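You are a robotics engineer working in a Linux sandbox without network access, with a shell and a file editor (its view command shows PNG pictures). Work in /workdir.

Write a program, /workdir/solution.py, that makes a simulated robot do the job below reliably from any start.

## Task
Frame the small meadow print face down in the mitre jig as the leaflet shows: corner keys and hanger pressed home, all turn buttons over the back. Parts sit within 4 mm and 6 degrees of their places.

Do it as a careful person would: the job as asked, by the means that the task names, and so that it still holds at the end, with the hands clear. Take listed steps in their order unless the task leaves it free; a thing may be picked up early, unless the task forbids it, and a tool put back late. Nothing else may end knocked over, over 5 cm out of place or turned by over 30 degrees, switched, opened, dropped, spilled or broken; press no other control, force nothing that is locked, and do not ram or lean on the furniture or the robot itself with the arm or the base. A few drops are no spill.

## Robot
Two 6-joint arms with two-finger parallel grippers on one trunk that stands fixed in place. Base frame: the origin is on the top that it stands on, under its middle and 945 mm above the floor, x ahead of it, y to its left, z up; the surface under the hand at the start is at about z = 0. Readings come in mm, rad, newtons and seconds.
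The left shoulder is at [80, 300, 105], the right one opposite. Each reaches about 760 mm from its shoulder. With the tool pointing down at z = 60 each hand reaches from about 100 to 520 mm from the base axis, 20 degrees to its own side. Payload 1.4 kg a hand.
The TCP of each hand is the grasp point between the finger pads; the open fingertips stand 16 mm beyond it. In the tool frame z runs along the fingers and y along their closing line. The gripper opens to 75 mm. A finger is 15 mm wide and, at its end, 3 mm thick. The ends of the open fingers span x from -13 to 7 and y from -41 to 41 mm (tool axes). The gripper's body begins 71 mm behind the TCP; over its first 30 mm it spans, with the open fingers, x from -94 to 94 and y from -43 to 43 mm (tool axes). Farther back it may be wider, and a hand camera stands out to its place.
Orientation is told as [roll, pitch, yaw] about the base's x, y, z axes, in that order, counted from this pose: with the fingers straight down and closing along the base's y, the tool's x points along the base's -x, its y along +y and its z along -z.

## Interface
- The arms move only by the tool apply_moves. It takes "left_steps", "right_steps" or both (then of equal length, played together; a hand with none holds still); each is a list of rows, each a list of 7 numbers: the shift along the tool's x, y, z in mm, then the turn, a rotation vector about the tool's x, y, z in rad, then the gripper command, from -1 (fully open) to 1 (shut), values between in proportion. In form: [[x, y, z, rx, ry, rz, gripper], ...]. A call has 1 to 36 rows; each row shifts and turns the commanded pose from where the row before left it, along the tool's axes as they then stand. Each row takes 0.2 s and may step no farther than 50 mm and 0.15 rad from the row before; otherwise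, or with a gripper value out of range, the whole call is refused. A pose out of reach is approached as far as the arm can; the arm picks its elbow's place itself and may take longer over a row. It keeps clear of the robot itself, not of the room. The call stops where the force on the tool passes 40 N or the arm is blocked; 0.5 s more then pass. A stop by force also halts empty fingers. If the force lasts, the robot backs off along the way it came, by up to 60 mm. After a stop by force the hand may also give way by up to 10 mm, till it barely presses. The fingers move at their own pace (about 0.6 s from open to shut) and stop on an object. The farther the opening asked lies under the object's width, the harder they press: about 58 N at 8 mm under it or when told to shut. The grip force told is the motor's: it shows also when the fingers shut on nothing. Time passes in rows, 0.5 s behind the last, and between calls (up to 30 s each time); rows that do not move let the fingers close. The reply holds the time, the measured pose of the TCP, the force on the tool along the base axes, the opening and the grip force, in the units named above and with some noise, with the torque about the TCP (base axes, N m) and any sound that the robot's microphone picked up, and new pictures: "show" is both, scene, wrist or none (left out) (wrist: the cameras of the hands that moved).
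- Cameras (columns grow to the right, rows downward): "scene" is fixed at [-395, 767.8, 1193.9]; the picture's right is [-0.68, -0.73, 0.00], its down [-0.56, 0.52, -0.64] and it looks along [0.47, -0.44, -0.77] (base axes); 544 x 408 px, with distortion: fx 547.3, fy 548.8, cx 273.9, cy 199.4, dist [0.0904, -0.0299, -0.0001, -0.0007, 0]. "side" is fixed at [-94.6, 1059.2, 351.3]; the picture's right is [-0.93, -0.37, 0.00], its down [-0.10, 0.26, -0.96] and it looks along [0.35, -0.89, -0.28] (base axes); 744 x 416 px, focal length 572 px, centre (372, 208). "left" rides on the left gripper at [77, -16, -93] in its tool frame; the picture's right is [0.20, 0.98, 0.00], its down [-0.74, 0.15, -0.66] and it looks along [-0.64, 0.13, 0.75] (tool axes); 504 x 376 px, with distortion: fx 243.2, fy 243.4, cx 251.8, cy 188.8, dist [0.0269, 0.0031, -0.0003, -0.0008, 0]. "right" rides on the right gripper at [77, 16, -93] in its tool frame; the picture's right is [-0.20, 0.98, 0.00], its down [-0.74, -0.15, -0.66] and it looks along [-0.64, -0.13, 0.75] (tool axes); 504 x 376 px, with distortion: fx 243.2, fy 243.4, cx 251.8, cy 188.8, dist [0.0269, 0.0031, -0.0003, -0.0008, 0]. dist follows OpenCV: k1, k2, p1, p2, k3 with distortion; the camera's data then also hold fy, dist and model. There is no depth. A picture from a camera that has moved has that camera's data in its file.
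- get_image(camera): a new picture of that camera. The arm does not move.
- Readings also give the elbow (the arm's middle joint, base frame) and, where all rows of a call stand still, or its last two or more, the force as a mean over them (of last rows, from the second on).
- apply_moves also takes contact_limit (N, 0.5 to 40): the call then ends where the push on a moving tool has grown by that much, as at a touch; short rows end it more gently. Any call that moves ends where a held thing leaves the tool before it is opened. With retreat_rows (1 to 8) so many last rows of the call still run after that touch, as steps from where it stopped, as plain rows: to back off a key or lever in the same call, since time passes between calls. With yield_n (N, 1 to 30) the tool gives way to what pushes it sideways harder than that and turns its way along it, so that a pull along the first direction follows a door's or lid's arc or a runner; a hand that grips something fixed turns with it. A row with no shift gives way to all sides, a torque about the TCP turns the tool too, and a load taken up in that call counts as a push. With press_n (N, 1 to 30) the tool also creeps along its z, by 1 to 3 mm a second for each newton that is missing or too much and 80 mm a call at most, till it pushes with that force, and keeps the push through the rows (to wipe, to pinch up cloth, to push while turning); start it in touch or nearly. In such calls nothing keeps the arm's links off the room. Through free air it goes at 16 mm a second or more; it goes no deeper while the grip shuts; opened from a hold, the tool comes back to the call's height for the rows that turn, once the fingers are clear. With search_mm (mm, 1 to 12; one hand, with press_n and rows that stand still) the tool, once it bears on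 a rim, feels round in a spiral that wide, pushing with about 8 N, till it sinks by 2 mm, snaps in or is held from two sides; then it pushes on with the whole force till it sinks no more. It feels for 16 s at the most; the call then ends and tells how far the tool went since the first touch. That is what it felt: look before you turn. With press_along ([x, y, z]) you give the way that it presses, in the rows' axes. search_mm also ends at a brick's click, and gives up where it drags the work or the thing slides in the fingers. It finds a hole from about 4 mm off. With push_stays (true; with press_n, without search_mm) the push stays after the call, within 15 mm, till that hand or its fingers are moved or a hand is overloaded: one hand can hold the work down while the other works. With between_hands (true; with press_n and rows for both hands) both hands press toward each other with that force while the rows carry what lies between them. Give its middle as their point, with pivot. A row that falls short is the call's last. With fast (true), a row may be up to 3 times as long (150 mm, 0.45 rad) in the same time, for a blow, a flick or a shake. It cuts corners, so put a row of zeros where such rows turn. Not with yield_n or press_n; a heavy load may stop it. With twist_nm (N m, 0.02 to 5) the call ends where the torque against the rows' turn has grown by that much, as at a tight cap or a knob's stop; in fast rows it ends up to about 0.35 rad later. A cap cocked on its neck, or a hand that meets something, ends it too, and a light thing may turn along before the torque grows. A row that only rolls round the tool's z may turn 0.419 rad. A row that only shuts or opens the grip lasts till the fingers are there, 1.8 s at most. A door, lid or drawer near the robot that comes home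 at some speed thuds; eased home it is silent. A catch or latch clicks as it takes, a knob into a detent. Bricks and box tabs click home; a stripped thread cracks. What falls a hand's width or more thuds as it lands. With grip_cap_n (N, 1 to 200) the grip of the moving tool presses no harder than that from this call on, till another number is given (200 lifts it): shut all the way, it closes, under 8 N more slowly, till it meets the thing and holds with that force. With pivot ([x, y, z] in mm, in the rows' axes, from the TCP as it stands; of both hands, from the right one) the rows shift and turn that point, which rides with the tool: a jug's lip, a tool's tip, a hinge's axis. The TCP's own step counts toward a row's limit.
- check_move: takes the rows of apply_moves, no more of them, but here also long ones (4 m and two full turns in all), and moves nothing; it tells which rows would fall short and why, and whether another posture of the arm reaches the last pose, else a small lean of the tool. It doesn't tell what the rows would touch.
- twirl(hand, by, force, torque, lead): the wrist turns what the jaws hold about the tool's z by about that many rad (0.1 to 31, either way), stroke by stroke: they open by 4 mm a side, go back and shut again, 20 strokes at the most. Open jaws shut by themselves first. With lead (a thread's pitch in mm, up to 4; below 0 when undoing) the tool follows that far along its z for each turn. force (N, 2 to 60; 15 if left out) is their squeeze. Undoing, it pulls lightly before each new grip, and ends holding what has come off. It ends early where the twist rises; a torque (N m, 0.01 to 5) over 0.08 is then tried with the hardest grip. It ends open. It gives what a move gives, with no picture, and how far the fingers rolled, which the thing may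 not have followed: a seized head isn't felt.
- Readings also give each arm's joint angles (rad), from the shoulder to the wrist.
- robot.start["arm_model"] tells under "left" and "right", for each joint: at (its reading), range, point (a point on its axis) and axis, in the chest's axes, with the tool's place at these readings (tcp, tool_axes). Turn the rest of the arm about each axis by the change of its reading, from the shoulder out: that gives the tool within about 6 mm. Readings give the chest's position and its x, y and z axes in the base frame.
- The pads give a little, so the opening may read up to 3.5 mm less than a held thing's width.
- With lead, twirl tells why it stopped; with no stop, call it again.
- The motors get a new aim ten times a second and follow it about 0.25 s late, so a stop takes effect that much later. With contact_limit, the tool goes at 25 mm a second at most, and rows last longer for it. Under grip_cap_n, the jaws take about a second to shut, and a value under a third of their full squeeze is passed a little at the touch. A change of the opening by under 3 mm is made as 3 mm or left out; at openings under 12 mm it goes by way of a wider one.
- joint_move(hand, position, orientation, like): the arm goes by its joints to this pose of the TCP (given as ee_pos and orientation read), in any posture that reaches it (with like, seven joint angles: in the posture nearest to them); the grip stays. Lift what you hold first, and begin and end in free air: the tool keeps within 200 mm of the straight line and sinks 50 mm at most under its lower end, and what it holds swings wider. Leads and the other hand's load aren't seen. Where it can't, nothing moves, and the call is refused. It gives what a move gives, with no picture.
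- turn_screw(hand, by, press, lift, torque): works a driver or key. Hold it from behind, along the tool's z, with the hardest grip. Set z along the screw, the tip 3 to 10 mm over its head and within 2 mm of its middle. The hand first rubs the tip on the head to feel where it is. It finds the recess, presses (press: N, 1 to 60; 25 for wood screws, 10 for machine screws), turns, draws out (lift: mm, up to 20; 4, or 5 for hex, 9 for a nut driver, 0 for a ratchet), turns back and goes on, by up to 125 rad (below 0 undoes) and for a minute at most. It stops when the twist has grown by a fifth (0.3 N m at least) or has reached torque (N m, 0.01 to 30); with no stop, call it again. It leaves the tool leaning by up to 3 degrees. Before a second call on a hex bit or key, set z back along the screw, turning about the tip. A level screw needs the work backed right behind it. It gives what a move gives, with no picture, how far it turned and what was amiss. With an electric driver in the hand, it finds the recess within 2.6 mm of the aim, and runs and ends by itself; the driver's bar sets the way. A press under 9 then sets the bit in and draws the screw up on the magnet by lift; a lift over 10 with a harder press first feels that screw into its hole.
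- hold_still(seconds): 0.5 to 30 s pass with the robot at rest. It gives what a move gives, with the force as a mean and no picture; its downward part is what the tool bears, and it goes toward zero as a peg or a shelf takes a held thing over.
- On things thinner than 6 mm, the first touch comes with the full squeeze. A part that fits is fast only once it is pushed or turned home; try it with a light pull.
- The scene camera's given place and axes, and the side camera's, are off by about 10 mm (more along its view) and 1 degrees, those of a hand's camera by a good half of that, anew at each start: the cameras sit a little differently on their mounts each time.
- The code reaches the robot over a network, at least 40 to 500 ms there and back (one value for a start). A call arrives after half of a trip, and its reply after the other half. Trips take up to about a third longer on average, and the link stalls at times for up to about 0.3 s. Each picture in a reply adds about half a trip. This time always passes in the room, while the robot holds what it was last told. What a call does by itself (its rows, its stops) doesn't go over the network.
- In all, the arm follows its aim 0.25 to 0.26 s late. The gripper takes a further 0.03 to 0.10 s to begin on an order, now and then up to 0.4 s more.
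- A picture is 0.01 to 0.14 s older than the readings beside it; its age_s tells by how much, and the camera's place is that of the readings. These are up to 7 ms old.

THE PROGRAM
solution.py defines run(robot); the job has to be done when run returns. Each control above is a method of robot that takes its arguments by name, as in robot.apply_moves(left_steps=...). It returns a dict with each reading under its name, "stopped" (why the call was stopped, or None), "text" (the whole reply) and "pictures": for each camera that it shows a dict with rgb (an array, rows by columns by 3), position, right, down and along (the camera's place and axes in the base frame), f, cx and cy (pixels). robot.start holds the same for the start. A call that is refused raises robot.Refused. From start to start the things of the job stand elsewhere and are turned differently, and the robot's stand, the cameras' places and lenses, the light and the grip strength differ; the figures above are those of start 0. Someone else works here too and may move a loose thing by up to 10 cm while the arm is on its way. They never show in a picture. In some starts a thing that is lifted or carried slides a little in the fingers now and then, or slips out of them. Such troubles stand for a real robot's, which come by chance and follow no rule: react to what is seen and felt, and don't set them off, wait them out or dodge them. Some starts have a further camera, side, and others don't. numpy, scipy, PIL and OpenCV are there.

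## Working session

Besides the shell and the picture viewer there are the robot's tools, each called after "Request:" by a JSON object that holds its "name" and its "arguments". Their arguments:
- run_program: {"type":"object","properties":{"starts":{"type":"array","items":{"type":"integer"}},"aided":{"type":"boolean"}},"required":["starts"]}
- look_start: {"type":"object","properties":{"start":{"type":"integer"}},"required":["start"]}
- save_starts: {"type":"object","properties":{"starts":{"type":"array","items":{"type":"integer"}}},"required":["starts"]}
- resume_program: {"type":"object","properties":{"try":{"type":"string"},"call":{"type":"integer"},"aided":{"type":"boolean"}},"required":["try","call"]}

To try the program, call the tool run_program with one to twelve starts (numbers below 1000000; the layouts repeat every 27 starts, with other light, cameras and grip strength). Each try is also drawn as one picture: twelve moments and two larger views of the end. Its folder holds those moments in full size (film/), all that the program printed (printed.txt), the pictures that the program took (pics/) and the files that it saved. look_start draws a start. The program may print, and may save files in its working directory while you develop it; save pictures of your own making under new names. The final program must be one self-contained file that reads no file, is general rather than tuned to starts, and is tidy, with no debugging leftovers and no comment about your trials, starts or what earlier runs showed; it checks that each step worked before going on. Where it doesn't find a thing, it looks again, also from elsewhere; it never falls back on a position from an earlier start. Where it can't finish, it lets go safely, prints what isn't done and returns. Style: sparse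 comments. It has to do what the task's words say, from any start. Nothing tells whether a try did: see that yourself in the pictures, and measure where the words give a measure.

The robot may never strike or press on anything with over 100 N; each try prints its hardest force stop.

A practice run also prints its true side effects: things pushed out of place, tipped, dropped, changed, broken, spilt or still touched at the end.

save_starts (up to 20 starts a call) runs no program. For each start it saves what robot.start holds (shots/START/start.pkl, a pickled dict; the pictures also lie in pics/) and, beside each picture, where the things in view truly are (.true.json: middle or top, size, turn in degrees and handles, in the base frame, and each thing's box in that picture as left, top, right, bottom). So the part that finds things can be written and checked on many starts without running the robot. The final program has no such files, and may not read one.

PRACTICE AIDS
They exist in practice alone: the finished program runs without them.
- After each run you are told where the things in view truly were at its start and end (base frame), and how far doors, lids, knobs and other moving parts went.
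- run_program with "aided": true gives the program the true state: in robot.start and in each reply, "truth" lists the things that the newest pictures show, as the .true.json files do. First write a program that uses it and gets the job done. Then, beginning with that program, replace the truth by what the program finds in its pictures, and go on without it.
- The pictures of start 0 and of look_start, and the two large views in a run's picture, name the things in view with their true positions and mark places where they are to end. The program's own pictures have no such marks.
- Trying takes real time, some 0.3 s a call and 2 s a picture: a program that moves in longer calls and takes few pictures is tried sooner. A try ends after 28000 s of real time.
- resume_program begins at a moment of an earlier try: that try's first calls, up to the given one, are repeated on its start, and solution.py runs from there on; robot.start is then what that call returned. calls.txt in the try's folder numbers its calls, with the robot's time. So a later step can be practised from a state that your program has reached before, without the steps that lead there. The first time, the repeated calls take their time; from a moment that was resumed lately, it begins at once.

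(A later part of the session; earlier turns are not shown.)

```bash
cd /workdir; mkdir -p tmp tools; cat > tools/sheet.py <<'E'
import pickle, numpy as np, cv2, sys
def sheet(starts,cam,out,cols=3,scale=1.0):
    ims=[]
    for s in starts:
        d=pickle.load(open(f'shots/{s}/start.pkl','rb'))
        if cam not in d['pictures']: continue
        im=d['pictures'][cam]['rgb'][:,:,::-1].copy()
        if scale!=1: im=cv2.resize(im,None,fx=scale,fy=scale,interpolation=cv2.INTER_CUBIC)
        cv2.putText(im,str(s),(5,25),0,0.9,(0,0,255),2)
        ims.append(im)
    h=max(i.shape[0] for i in ims); w=max(i.shape[1] for i in ims)
    rows=(len(ims)+cols-1)//cols
    S=np.zeros((rows*h,cols*w,3),np.uint8)
    for k,i in enumerate(ims):
        S[k//cols*h:k//cols*h+i.shape[0],k%cols*w:k%cols*w+i.shape[1]]=i
    cv2.imwrite(out,S)
if __name__=='__main__':
    sheet(range(0,9),'scene','tmp/sc0.png'); sheet(range(9,18),'scene','tmp/sc1.png'); sheet(range(18,27),'scene','tmp/sc2.png')
E
python3 tools/sheet.py
python3 - <<'E'
import json,pickle
for s in range(30):
    d=pickle.load(open(f'/workdir/shots/{s}/start.pkl','rb'))
    T={}
    print('==',s,list(d['pictures']),d['left_ee_pos'],d['right_ee_pos'],d['pictures']['scene']['position'],d['pictures']['scene']['rgb'].shape,d['pictures']['left']['rgb'].shape,d['pictures']['left']['f'], d['chest position'])
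    t=json.load(open(f'/workdir/shots/{s}/pics/000_scene.true.json'))['things']
    print('   ',' | '.join(f"{x['name'].split()[0][:5]}{x['name'].split()[-1][:3]} {x['centre'][0]:.0f},{x['centre'][1]:.0f},{x['centre'][2]:.0f},{x.get('yaw',0):.0f}" for x in t if 'button' not in x['name']))
E
```

```text
== 0 ['scene', 'right', 'left', 'side'] [392.5, 295.4, 123.7] [305.6, -295.6, 130.0] [-395.   767.8 1193.9] (408, 544, 3) (376, 504, 3) 243.2 [0.2, -0.0, 104.9]
    longmou 353,373,11,-3 | shortmou 117,434,11,-170 | longmou 257,590,11,18 | shortmou 236,303,11,-171 | acrylgla 468,-185,70,-4 | windomou 462,-256,70,-4 | smallpri 470,-149,70,-4 | foamshe 465,-222,70,-4 | hardbbac 459,-296,70,-4 | dovetkey 119,3,8,127 | dovetkey 128,-182,8,106 | dovetkey 328,-236,8,-19 | dovetkey 249,-56,8,-85 | presshan 384,-360,5,-82
== 1 ['scene', 'right', 'left', 'side'] [398.0, 294.9, 125.8] [191.2, -626.7, 128.3] [-288.1 -883.7 1172.4] (408, 544, 3) (376, 504, 3) 243.2 [-0.0, 0.0, 105.2]
    longmou 264,86,11,8 | shortmou 497,304,11,8 | longmou 309,456,11,13 | shortmou 319,229,11,-5 | acrylgla 478,-410,70,15 | windomou 496,-479,70,15 | smallpri 468,-375,70,15 | foamshe 487,-446,70,15 | hardbbac 506,-517,70,15 | dovetkey 177,-503,8,178 | dovetkey 217,-246,8,38 | dovetkey 262,-472,8,22 | dovetkey 285,-312,8,165 | presshan 350,-568,5,-145
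== 2 ['scene', 'right', 'left', 'side'] [398.7, 294.5, 125.9] [192.3, -530.4, 120.1] [-133.1 -597.9  907.1] (408, 544, 3) (376, 504, 3) 243.2 [0.1, 0.1, 105.0]
    longmou 313,233,11,-6 | shortmou 356,306,11,-1 | longmou 399,440,11,-30 | shortmou 250,127,11,10 | acrylgla 464,-398,70,18 | windomou 485,-467,70,18 | smallpri 453,-364,70,18 | foamshe 475,-434,70,18 | hardbbac 497,-504,70,18 | dovetkey 335,-472,8,-69 | dovetkey 248,-455,8,114 | dovetkey 111,-184,8,1 | dovetkey 391,-238,8,142 | presshan 118,-528,5,91
== 3 ['scene', 'right', 'left', 'side'] [394.2, 294.6, 125.1] [280.5, -449.6, 125.4] [  389.5 -1016.9   987.8] (408, 544, 3) (376, 504, 3) 243.2 [0.0, 0.0, 104.9]
    longmou 334,416,11,-10 | shortmou 303,492,11,3 | longmou 348,594,11,-27 | shortmou 252,339,11,-178 | acrylgla 436,-223,70,0 | windomou 436,-295,70,0 | smallpri 436,-187,70,0 | foamshe 436,-260,70,0 | hardbbac 435,-334,70,0 | dovetkey 383,-390,8,-86 | dovetkey 333,-74,8,-151 | dovetkey 196,-358,8,-151 | dovetkey 404,-50,8,144 | presshan 152,-269,5,-74
== 4 ['scene', 'right', 'left', 'side'] [398.9, 294.7, 112.6] [161.7, -544.7, 128.3] [ -47.4 -615.   975.2] (408, 544, 3) (376, 504, 3) 243.2 [-0.1, -0.0, 105.0]
    longmou 283,107,11,-167 | shortmou 359,297,11,0 | longmou 323,399,11,-27 | shortmou 333,209,11,-161 | acrylgla 440,-385,70,0 | windomou 440,-457,70,0 | smallpri 440,-349,70,0 | foamshe 440,-422,70,0 | hardbbac 440,-497,70,0 | dovetkey 309,-443,8,95 | dovetkey 283,-283,8,89 | dovetkey 174,-334,8,98 | dovetkey 297,-593,8,-50 | presshan 124,-475,5,156
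== 5 ['scene', 'right', 'left', 'side'] [397.1, 294.9, 115.5] [187.3, -618.1, 121.9] [-189.2 -607.5 1012.3] (408, 544, 3) (376, 504, 3) 243.2 [0.1, 0.1, 104.9]
    longmou 408,188,11,-6 | shortmou 117,103,11,174 | longmou 394,398,11,19 | shortmou 323,276,11,-178 | acrylgla 450,-386,70,-4 | windomou 445,-458,70,-4 | smallpri 453,-350,70,-4 | foamshe 448,-423,70,-4 | hardbbac 442,-497,70,-4 | dovetkey 151,-534,8,-5 | dovetkey 371,-556,8,15 | dovetkey 345,-274,8,-63 | dovetkey 174,-475,8,-60 | presshan 279,-469,5,3
== 6 ['scene', 'right', 'left', 'side'] [397.7, 295.0, 125.6] [186.5, -622.1, 124.6] [ 216.3 -934.7  785.5] (408, 544, 3) (376, 504, 3) 243.2 [0.2, -0.0, 104.9]
    longmou 283,121,11,14 | shortmou 338,303,11,-8 | longmou 386,377,11,0 | shortmou 333,213,11,-4 | acrylgla 412,-379,70,-11 | windomou 398,-450,70,-11 | smallpri 418,-344,70,-11 | foamshe 404,-416,70,-11 | hardbbac 390,-488,70,-11 | dovetkey 447,-548,8,168 | dovetkey 309,-275,8,74 | dovetkey 395,-582,8,137 | presshan 260,-268,5,-104
== 7 ['scene', 'right', 'left', 'side'] [398.3, 294.9, 125.9] [282.4, -444.3, 129.7] [-194.2  825.1  745.3] (408, 544, 3) (376, 504, 3) 243.2 [-0.0, -0.1, 104.8]
    longmou 499,367,11,-4 | shortmou 485,456,11,15 | longmou 390,604,11,0 | shortmou 176,458,11,159 | acrylgla 507,-185,70,-3 | windomou 504,-259,70,-3 | smallpri 510,-151,70,-3 | foamshe 506,-224,70,-3 | hardbbac 502,-298,70,-3 | dovetkey 375,-236,8,-85 | dovetkey 258,-115,8,-38 | dovetkey 103,-151,8,-64 | dovetkey 337,-305,8,-58 | presshan 306,-352,5,-94
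== 8 ['scene', 'right', 'left', 'side'] [399.1, 294.6, 118.2] [173.0, -530.3, 122.4] [-496.6 -764.5 1193.3] (408, 544, 3) (376, 504, 3) 243.2 [-0.1, -0.1, 105.1]
    longmou 289,147,11,-2 | shortmou 375,287,11,-1 | longmou 453,390,11,21 | shortmou 267,214,11,7 | acrylgla 421,-389,70,-3 | windomou 417,-461,70,-3 | smallpri 423,-353,70,-3 | foamshe 419,-426,70,-3 | hardbbac 416,-500,70,-3 | dovetkey 216,-312,8,-154 | dovetkey 165,-196,8,175 | dovetkey 488,-579,8,-149 | presshan 389,-273,5,82
== 9 ['scene', 'right', 'left', 'side'] [397.8, 294.3, 126.2] [204.9, -617.6, 129.9] [-180.4 -691.2  846.4] (408, 544, 3) (376, 504, 3) 243.2 [0.1, 0.1, 105.0]
    longmou 207,97,11,31 | shortmou 402,296,11,-4 | longmou 255,370,11,3 | shortmou 341,237,11,4 | acrylgla 464,-381,70,-6 | windomou 457,-453,70,-6 | smallpri 468,-345,70,-6 | foamshe 460,-418,70,-6 | hardbbac 453,-492,70,-6 | dovetkey 297,-327,8,172 | dovetkey 174,-485,8,-26 | dovetkey 465,-578,8,-8 | dovetkey 405,-568,8,-24 | presshan 326,-463,5,49
== 10 ['scene', 'right', 'left', 'side'] [394.0, 294.9, 127.0] [396.1, -295.1, 132.1] [-131.3 -676.1  821.3] (408, 544, 3) (376, 504, 3) 243.2 [0.0, 0.0, 104.9]
    longmou 299,358,11,2 | shortmou 367,502,11,1 | longmou 466,614,11,-147 | shortmou 386,427,11,1 | acrylgla 468,-203,70,0 | windomou 468,-273,70,1 | smallpri 468,-167,70,0 | foamshe 468,-240,70,0 | hardbbac 469,-314,70,1 | dovetkey 132,68,8,-35 | dovetkey 381,-386,8,-65 | dovetkey 226,-284,8,-92 | slotthol 468,-240,13,-89
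== 11 ['scene', 'right', 'left', 'side'] [397.6, 295.0, 114.2] [380.0, -405.3, 119.9] [-162.3 -683.1  828.4] (408, 544, 3) (376, 504, 3) 243.2 [-0.1, -0.0, 105.0]
    longmou 255,360,11,-3 | shortmou 411,536,11,6 | longmou 414,598,11,2 | shortmou 418,451,11,-13 | acrylgla 396,-180,70,5 | windomou 402,-252,70,5 | smallpri 393,-144,70,5 | foamshe 399,-217,70,5 | hardbbac 405,-291,70,5 | dovetkey 80,-181,8,-146 | dovetkey 164,-377,8,-93 | dovetkey 464,-377,8,61 | dovetkey 361,-381,8,39 | presshan 221,-110,5,41
== 12 ['scene', 'right', 'left', 'side'] [398.6, 294.8, 108.8] [306.7, -295.1, 125.9] [-382.3  853.2 1169.4] (408, 544, 3) (376, 504, 3) 243.2 [-0.1, 0.1, 105.0]
    longmou 290,338,11,-28 | shortmou 306,507,11,-11 | longmou 285,640,11,22 | shortmou 353,443,11,0 | acrylgla 477,-178,70,6 | windomou 484,-249,70,6 | smallpri 473,-142,70,6 | foamshe 480,-215,70,6 | hardbbac 488,-288,70,6 | dovetkey 189,-208,8,-101 | dovetkey 330,-305,8,-51 | dovetkey 406,-355,8,-124 | dovetkey 223,-384,8,-88 | presshan 243,-39,5,1
== 13 ['scene', 'right', 'left', 'side'] [397.7, 294.3, 115.9] [191.5, -627.1, 126.0] [-293.5 -776.4 1249.3] (408, 544, 3) (376, 504, 3) 243.2 [0.0, 0.1, 105.1]
    longmou 254,106,11,7 | shortmou 300,301,11,8 | longmou 311,363,11,0 | shortmou 322,185,11,7 | acrylgla 427,-398,70,-5 | windomou 421,-469,70,-5 | smallpri 431,-360,70,-5 | foamshe 424,-435,70,-5 | hardbbac 417,-509,70,-5 | dovetkey 176,-436,8,22 | dovetkey 237,-352,8,72 | dovetkey 443,-283,8,72 | dovetkey 459,-588,8,-123 | presshan 356,-278,5,109
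== 14 ['scene', 'right', 'left', 'side'] [397.3, 295.0, 128.5] [398.5, -292.9, 126.7] [-468.6 -809.3  925.9] (408, 544, 3) (376, 504, 3) 243.2 [-0.0, -0.1, 105.0]
    longmou 301,338,11,16 | shortmou 331,545,11,-6 | longmou 484,632,11,-12 | shortmou 454,450,11,-1 | acrylgla 446,-178,70,2 | windomou 448,-248,70,2 | smallpri 445,-142,70,2 | foamshe 447,-215,70,2 | hardbbac 449,-289,70,2 | dovetkey 187,-70,8,149 | dovetkey 177,-209,8,80 | dovetkey 489,-352,8,55 | dovetkey 250,-262,8,-7 | presshan 348,-63,5,49 | slotthol 447,-215,13,-88
== 15 ['scene', 'right', 'left', 'side'] [398.6, 294.4, 124.2] [194.1, -526.4, 121.2] [-338.6  608.3 1174.5] (408, 544, 3) (376, 504, 3) 243.2 [-0.0, -0.0, 105.0]
    longmou 268,167,11,35 | shortmou 344,288,11,-3 | longmou 420,350,11,-2 | shortmou 390,440,11,-4 | acrylgla 474,-411,70,13 | windomou 489,-482,70,13 | smallpri 466,-376,70,13 | foamshe 482,-448,70,13 | hardbbac 498,-520,70,13 | dovetkey 332,-413,8,103 | dovetkey 229,-225,8,47 | dovetkey 296,-342,8,31 | dovetkey 306,-490,8,137 | presshan 306,-552,5,-168
== 16 ['scene', 'right', 'left', 'side'] [398.1, 295.1, 125.3] [306.0, -295.7, 125.7] [-423.8 -730.1  988.8] (408, 544, 3) (376, 504, 3) 243.2 [-0.0, -0.1, 105.2]
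    longmou 272,419,11,-7 | shortmou 398,496,11,-10 | longmou 493,618,11,32 | shortmou 310,293,11,-3 | acrylgla 470,-217,70,-2 | windomou 468,-289,70,-2 | smallpri 472,-181,70,-2 | foamshe 469,-254,70,-2 | hardbbac 466,-328,70,-2 | dovetkey 226,-157,8,-56 | dovetkey 105,-70,8,158 | dovetkey 165,-180,8,-35 | dovetkey 359,-88,8,-21 | presshan 323,-253,5,83
== 17 ['scene', 'right', 'left', 'side'] [399.3, 294.3, 110.7] [163.5, -542.4, 131.4] [-179.6 -878.4 1239.8] (408, 544, 3) (376, 504, 3) 243.2 [0.0, 0.1, 105.1]
    longmou 277,144,11,16 | shortmou 446,309,11,-5 | longmou 345,402,11,167 | shortmou 414,230,11,-1 | acrylgla 415,-384,70,-5 | windomou 408,-456,70,-5 | smallpri 418,-347,70,-5 | foamshe 411,-421,70,-5 | hardbbac 404,-495,70,-5 | dovetkey 138,-505,8,-99 | dovetkey 238,-240,8,135 | dovetkey 461,-582,8,123 | dovetkey 159,-399,8,40 | presshan 360,-256,5,-140
== 18 ['scene', 'right', 'left', 'side'] [177.1, 534.7, 124.6] [398.0, -294.0, 124.5] [ -820.7 -1587.1  1320.8] (408, 544, 3) (376, 504, 3) 243.2 [0.0, -0.0, 104.8]
    longmou 461,675,11,7 | shortmou 377,520,11,-18 | longmou 395,602,11,2 | shortmou 283,409,11,-4 | acrylgla 403,-203,70,1 | windomou 404,-273,70,1 | smallpri 403,-167,70,1 | foamshe 404,-239,70,1 | hardbbac 405,-313,70,1 | dovetkey 190,-96,8,-145 | dovetkey 276,-280,8,-48 | dovetkey 352,-386,8,-73 | dovetkey 256,-69,8,139 | presshan 463,-381,5,-100 | slotthol 404,-239,13,-89
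== 19 ['scene', 'right', 'left', 'side'] [398.5, 295.0, 114.6] [207.9, -519.3, 120.1] [-628.4  842.6 1284.9] (408, 544, 3) (376, 504, 3) 243.2 [0.1, 0.0, 105.0]
    longmou 274,126,11,-17 | shortmou 240,286,11,-1 | longmou 308,374,11,1 | shortmou 490,252,11,-165 | acrylgla 418,-399,70,12 | windomou 433,-470,70,12 | smallpri 411,-364,70,12 | foamshe 426,-436,70,12 | hardbbac 442,-508,70,12 | dovetkey 229,-345,8,21 | dovetkey 176,-461,8,-96 | dovetkey 316,-515,8,-2 | dovetkey 149,-122,8,-5 | presshan 196,-503,5,-79
== 20 ['scene', 'right', 'left', 'side'] [393.8, 294.9, 120.6] [204.5, -517.4, 120.8] [-530.5  658.9  931. ] (408, 544, 3) (376, 504, 3) 243.2 [-0.0, -0.2, 105.0]
    longmou 214,166,11,170 | shortmou 365,299,11,0 | longmou 385,349,11,1 | shortmou 438,244,11,-5 | acrylgla 489,-379,70,1 | windomou 490,-451,70,1 | smallpri 488,-343,70,1 | foamshe 489,-417,70,1 | hardbbac 491,-492,69,1 | dovetkey 223,-368,8,-130 | dovetkey 248,-592,8,-48 | dovetkey 341,-327,8,69 | dovetkey 252,-245,8,87 | presshan 331,-501,5,59
== 21 ['scene', 'right', 'left', 'side'] [398.0, 295.3, 115.2] [195.1, -522.9, 123.2] [-152.5 -558.8  935.5] (408, 544, 3) (376, 504, 3) 243.2 [0.0, -0.0, 105.0]
    longmou 205,153,11,-179 | shortmou 316,332,11,-13 | longmou 388,459,11,177 | shortmou 468,185,11,-2 | acrylgla 488,-380,70,-5 | windomou 481,-452,70,-5 | smallpri 491,-344,70,-5 | foamshe 484,-417,70,-5 | hardbbac 478,-491,70,-5 | dovetkey 255,-361,8,-75 | dovetkey 240,-514,8,109 | dovetkey 270,-458,8,-47 | presshan 147,-269,5,-175Traceback (most recent call last):
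  File "/workdir/tools/sheet.py", line 18, in <module>
    sheet(range(0,9),'scene','tmp/sc0.png'); sheet(range(9,18),'scene','tmp/sc1.png'); sheet(range(18,27),'scene','tmp/sc2.png')
                                                                                       ~~~~~^^^^^^^^^^^^^^^^^^^^^^^^^^^^^^^^^^^^
  File "/workdir/tools/sheet.py", line 5, in sheet
    d=pickle.load(open(f'shots/{s}/start.pkl','rb'))
                  ~~~~^^^^^^^^^^^^^^^^^^^^^^^^^^^^^
FileNotFoundError: [Errno 2] No such file or directory: 'shots/22/start.pkl'
Traceback (most recent call last):
  File "<stdin>", line 3, in <module>
FileNotFoundError: [Errno 2] No such file or directory: '/workdir/shots/22/start.pkl'
```

```bash
cd /workdir; python3 -c "
import sys; sys.path.insert(0,'tools')
from sheet import *
sheet([18,19,20,21,23,24,25,26,27],'scene','tmp/sc2.png')"
python3 - <<'E'
import json,pickle
for s in range(23,30):
    d=pickle.load(open(f'/workdir/shots/{s}/start.pkl','rb'))
    print('==',s,list(d['pictures']),d['left_ee_pos'],d['right_ee_pos'],d['pictures']['scene']['position'],d['pictures']['scene']['rgb'].shape,d['pictures']['left']['rgb'].shape,d['pictures']['left']['f'], d['chest position'])
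    t=json.load(open(f'/workdir/shots/{s}/pics/000_scene.true.json'))['things']
    print('   ',' | '.join(f"{x['name'].split()[0][:5]}{x['name'].split()[-1][:3]} {x['centre'][0]:.0f},{x['centre'][1]:.0f},{x['centre'][2]:.0f},{x.get('yaw',0):.0f}" for x in t if 'button' not in x['name']))
import glob
names={}
for f in glob.glob('/workdir/shots/*/pics/*.true.json'):
    for x in json.load(open(f))['things']:
        names.setdefault((x['name'],str(x.get('size')),str(x.get('shut_open'))),[]).append(f.split('/')[3])
for k,v in names.items(): print(k,len(set(v)))
E
```

```text
== 23 ['scene', 'right', 'left', 'side'] [398.5, 294.4, 112.6] [398.5, -295.7, 127.3] [-272.9  845.1 1177.9] (408, 544, 3) (376, 504, 3) 243.2 [0.2, -0.1, 104.8]
    longmou 361,375,11,3 | shortmou 281,550,11,-4 | longmou 380,619,11,0 | shortmou 286,469,11,-1 | acrylgla 483,-181,70,1 | windomou 484,-250,70,1 | smallpri 482,-145,70,1 | foamshe 483,-217,70,1 | hardbbac 484,-292,70,1 | dovetkey 299,-306,8,162 | dovetkey 326,-140,8,-113 | dovetkey 414,-397,8,148 | dovetkey 216,-91,8,157 | presshan 254,-363,5,165
== 24 ['scene', 'right', 'left', 'side'] [397.8, 295.2, 126.2] [215.9, -514.1, 120.9] [ 201.7 1340.8 1306.9] (408, 544, 3) (376, 504, 3) 243.2 [-0.2, -0.1, 105.0]
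    longmou 268,130,11,160 | shortmou 342,254,11,-2 | longmou 365,361,11,0 | shortmou 437,442,11,2 | acrylgla 395,-449,70,-17 | windomou 374,-518,70,-17 | smallpri 405,-414,70,-17 | foamshe 384,-485,70,-17 | hardbbac 363,-556,70,-17 | dovetkey 218,-335,8,152 | dovetkey 144,-484,8,-156 | dovetkey 253,-382,8,124 | dovetkey 381,-248,8,-78 | presshan 107,-151,5,-43
== 25 ['scene', 'right', 'left', 'side'] [397.1, 295.0, 117.1] [185.4, -532.7, 125.1] [-288.6 -782.5 1196.3] (408, 544, 3) (376, 504, 3) 243.2 [-0.1, 0.1, 105.0]
    longmou 286,215,11,10 | shortmou 279,320,11,-4 | longmou 339,390,11,-8 | shortmou 201,104,11,-4 | acrylgla 471,-420,70,-21 | windomou 445,-487,70,-21 | smallpri 484,-386,70,-21 | foamshe 458,-455,70,-21 | hardbbac 431,-524,70,-21 | dovetkey 269,-325,8,-49 | dovetkey 183,-339,8,164 | dovetkey 254,-229,8,-30 | dovetkey 153,-224,8,-49 | presshan 212,-565,5,165
== 26 ['scene', 'right', 'left', 'side'] [398.8, 293.9, 111.3] [306.5, -295.1, 125.7] [-244.3  606.2  857.6] (408, 544, 3) (376, 504, 3) 243.2 [0.0, -0.1, 105.0]
    longmou 254,304,11,-5 | shortmou 358,503,11,2 | longmou 366,580,11,-165 | shortmou 277,401,11,-7 | acrylgla 484,-213,70,-21 | windomou 457,-280,70,-21 | smallpri 497,-180,70,-21 | foamshe 470,-248,70,-21 | hardbbac 443,-317,70,-21 | dovetkey 317,-222,8,-32 | dovetkey 175,-306,8,-10 | dovetkey 202,-249,8,7 | dovetkey 287,-313,8,-91 | presshan 246,-187,5,85
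== 27 ['scene', 'right', 'left', 'side'] [392.5, 295.6, 123.9] [306.0, -295.6, 130.0] [-688.7 -925.8 1226.8] (408, 544, 3) (376, 504, 3) 243.2 [-0.3, -0.1, 104.9]
    longmou 353,373,11,-3 | shortmou 117,434,11,-170 | longmou 257,590,11,18 | shortmou 236,303,11,-171 | acrylgla 468,-185,70,-4 | windomou 462,-256,70,-4 | smallpri 470,-149,70,-4 | foamshe 465,-222,70,-4 | hardbbac 459,-296,70,-4 | dovetkey 119,3,8,127 | dovetkey 128,-182,8,106 | dovetkey 328,-236,8,-19 | dovetkey 249,-56,8,-85 | presshan 384,-360,5,-82
== 28 ['scene', 'right', 'left', 'side'] [398.0, 294.5, 125.7] [194.7, -626.5, 127.6] [-242.4  721.  1215.9] (408, 544, 3) (376, 504, 3) 243.2 [-0.1, 0.1, 105.0]
    longmou 264,86,11,8 | shortmou 497,304,11,8 | longmou 309,456,11,13 | shortmou 319,229,11,-5 | acrylgla 478,-409,70,14 | windomou 496,-479,70,14 | smallpri 469,-374,70,14 | foamshe 487,-446,70,14 | hardbbac 506,-517,70,14 | dovetkey 177,-503,8,178 | dovetkey 217,-246,8,38 | dovetkey 262,-472,8,22 | dovetkey 285,-312,8,165 | presshan 350,-568,5,-145
== 29 ['scene', 'right', 'left', 'side'] [398.2, 294.4, 125.8] [189.4, -527.9, 120.6] [-141.6 -503.   969.5] (408, 544, 3) (376, 504, 3) 243.2 [0.1, -0.0, 105.0]
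    longmou 313,233,11,-6 | shortmou 356,306,11,-1 | longmou 399,440,11,-30 | shortmou 250,127,11,10 | acrylgla 464,-398,70,18 | windomou 485,-467,70,18 | smallpri 453,-365,70,18 | foamshe 475,-434,70,18 | hardbbac 497,-504,70,18 | dovetkey 335,-472,8,-69 | dovetkey 248,-455,8,114 | dovetkey 111,-184,8,1 | dovetkey 391,-238,8,142 | presshan 118,-528,5,91
('long walnut moulding', '[229.0, 30.0, 22.0]', 'None') 29
('short walnut moulding', '[178.0, 30.0, 22.0]', 'None') 29
('acrylic glazing', '[178.0, 127.0, 2.0]', 'None') 29
('window mount', '[178.0, 127.0, 2.0]', 'None') 29
('small meadow print', '[178.0, 127.0, 2.0]', 'None') 29
('foam filler sheet', '[178.0, 127.0, 5.0]', 'None') 29
('hardboard back', '[178.0, 127.0, 9.0]', 'None') 29
('dovetail key', '[22.0, 22.0, 16.0]', 'None') 29
('press-on hanger', '[18.0, 37.0, 9.0]', 'None') 28
('second turn button', 'None', '[0.0, 110.0]') 14
('first turn button', 'None', '[0.0, 110.0]') 7
('third turn button', 'None', '[0.0, 110.0]') 14
('fourth turn button', 'None', '[0.0, 110.0]') 6
('sixth turn button', 'None', '[0.0, 110.0]') 13
('fifth turn button', 'None', '[0.0, 110.0]') 6
('slotted sheet holder', '[189.0, 120.0, 26.0]', 'None') 3
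```

View /workdir/tmp/sc0.png

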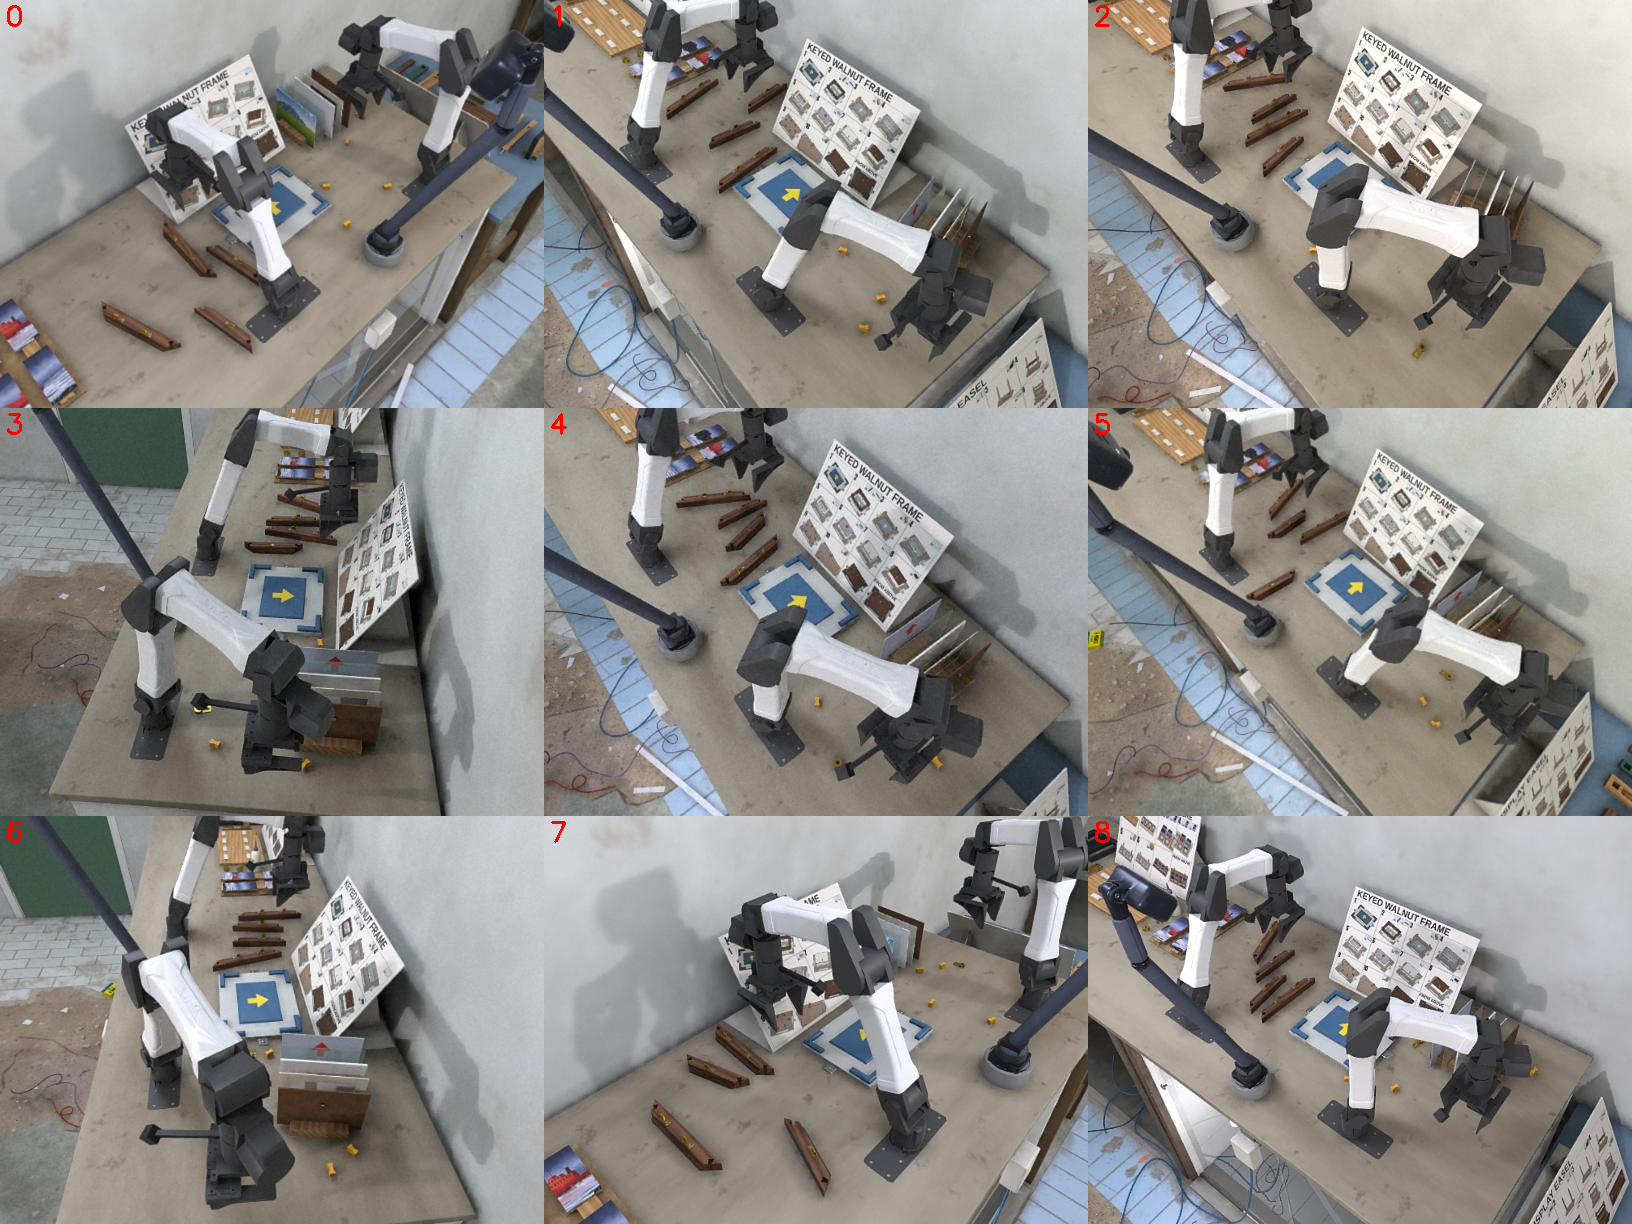

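View /workdir/tmp/sc1.png

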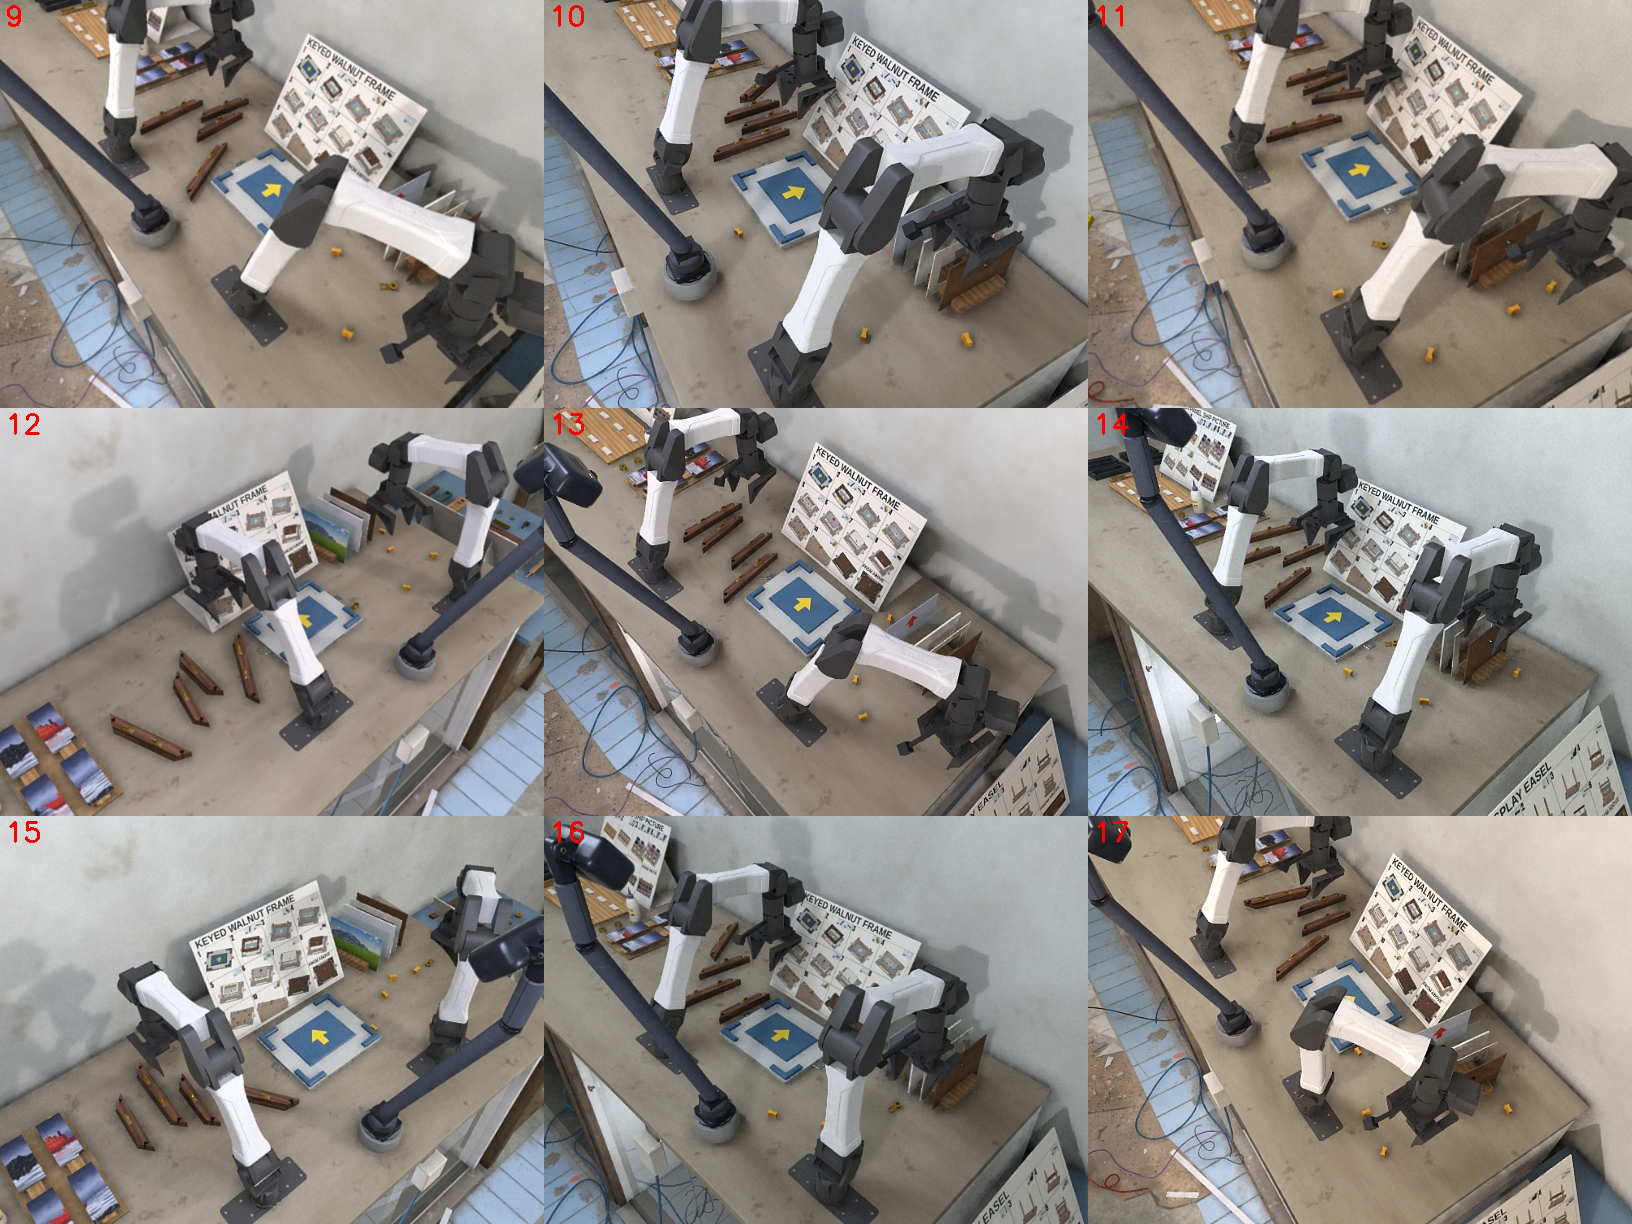

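```bash
cd /workdir; python3 -c "
import sys; sys.path.insert(0,'tools')
from sheet import *
sheet([1,2,3,4,5,6,7,8],'side','tmp/sd0.png',cols=2)"; cat shots/1/pics/000_side.json
```

```text
{"position": [-303.2, 730.0, 550.2], "right": [-0.782, -0.6233, 0.0], "down": [-0.2846, 0.357, -0.8897], "along": [0.5545, -0.6957, -0.4566], "f": 497.9, "cx": 372.0, "cy": 208.0, "age_s": 0.028}
```

View /workdir/tmp/sd0.png

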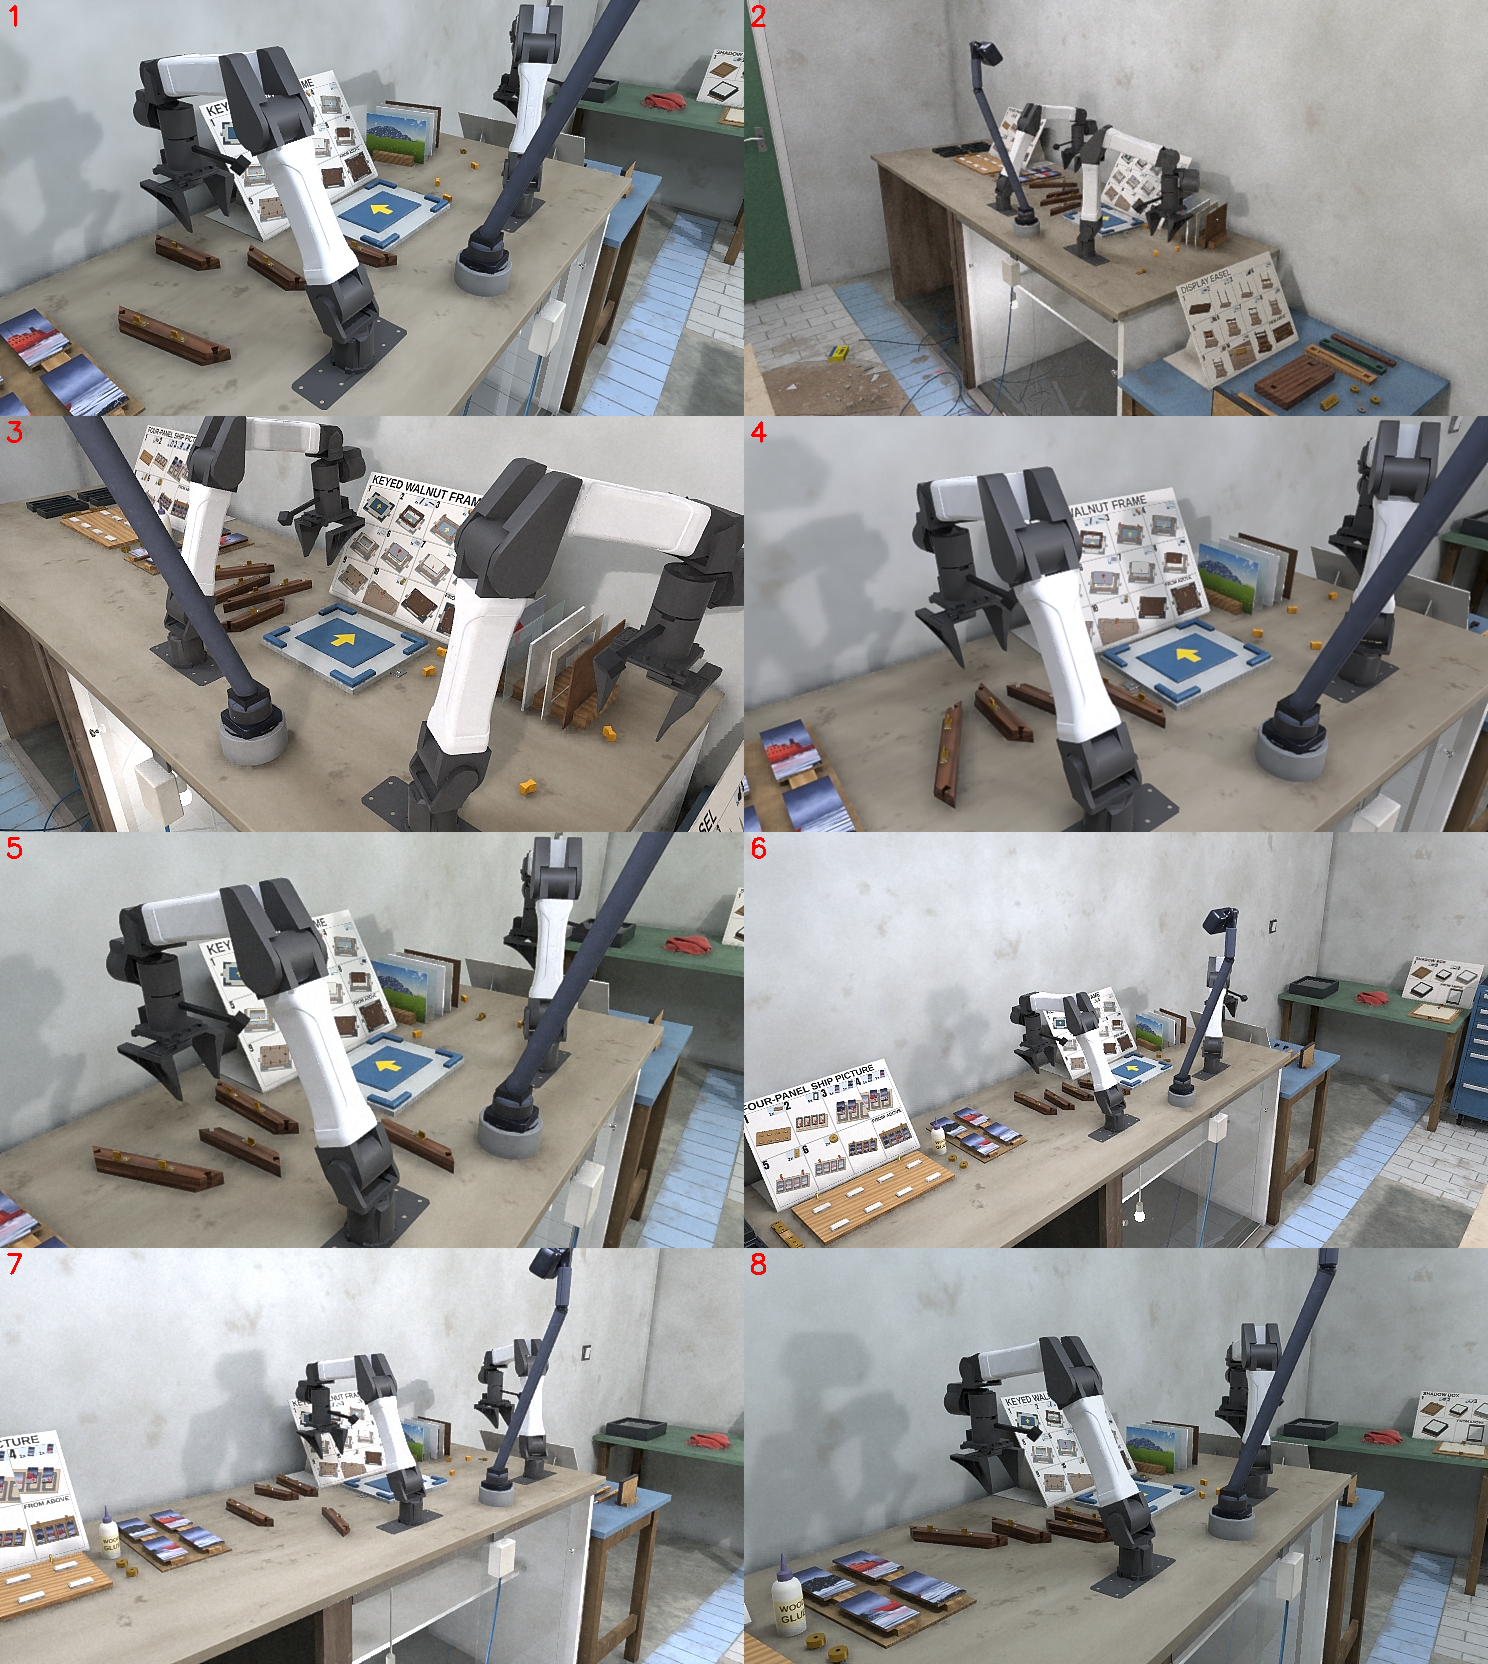

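```bash
cd /workdir; cat > tools/geo.py <<'E'
import numpy as np, cv2, pickle, json
from scipy.spatial.transform import Rotation as Rot
def ray(p,uv):
    K=np.array([[p['f'],0,p['cx']],[0,p.get('fy',p['f']),p['cy']],[0,0,1.]])
    d=np.array(p.get('dist',np.zeros(5)),float)
    n=cv2.undistortPoints(np.array(uv,float).reshape(-1,1,2),K,d).reshape(-1,2)
    R=np.array([p['right'],p['down'],p['along']]).T
    return np.c_[n,np.ones(len(n))]@R.T
def onplane(p,uv,z=0):
    r=ray(p,uv); c=np.array(p['position'])
    return c+r*((z-c[2])/r[:,2])[:,None]
def proj(p,X):
    K=np.array([[p['f'],0,p['cx']],[0,p.get('fy',p['f']),p['cy']],[0,0,1.]])
    d=np.array(p.get('dist',np.zeros(5)),float)
    R=np.array([p['right'],p['down'],p['along']])
    Xc=(np.array(X,float).reshape(-1,3)-p['position'])@R.T
    return cv2.projectPoints(Xc,np.zeros(3),np.zeros(3),K,d)[0].reshape(-1,2)
def ortho(p,x0,x1,y0,y1,res,z=0):
    xs=np.arange(x1,x0,-res); ys=np.arange(y1,y0,-res)
    X,Y=np.meshgrid(xs,ys,indexing='ij')
    uv=proj(p,np.c_[X.ravel(),Y.ravel(),np.full(X.size,z)]).reshape(*X.shape,2).astype(np.float32)
    return cv2.remap(p['rgb'],uv[...,0],uv[...,1],cv2.INTER_CUBIC)
def start(s): return pickle.load(open(f'/workdir/shots/{s}/start.pkl','rb'))
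E
python3 - <<'E'
import sys; sys.path.insert(0,'/workdir/tools')
from geo import *
ims=[]
for s in [3,4,5,6,13,14,15,12]:
    d=start(s); im=ortho(d['pictures']['scene'],-100,700,-750,750,2.0)[:,:,::-1].copy()
    for x in range(0,700,100):
        cv2.line(im,(0,(700-x)//2),(15,(700-x)//2),(0,0,255),1); cv2.putText(im,str(x),(16,(700-x)//2+4),0,0.4,(0,0,255))
    for y in range(-700,701,100):
        cv2.line(im,((750-y)//2,0),((750-y)//2,15),(0,0,255),1); cv2.putText(im,str(y),((750-y)//2-14,26),0,0.4,(0,0,255))
    cv2.putText(im,str(s),(700,380),0,1,(0,0,255),2)
    ims.append(im)
cv2.imwrite('/workdir/tmp/o.png',np.vstack([np.hstack(ims[i:i+2]) for i in range(0,8,2)]))
E
```

```text
(no output)
```

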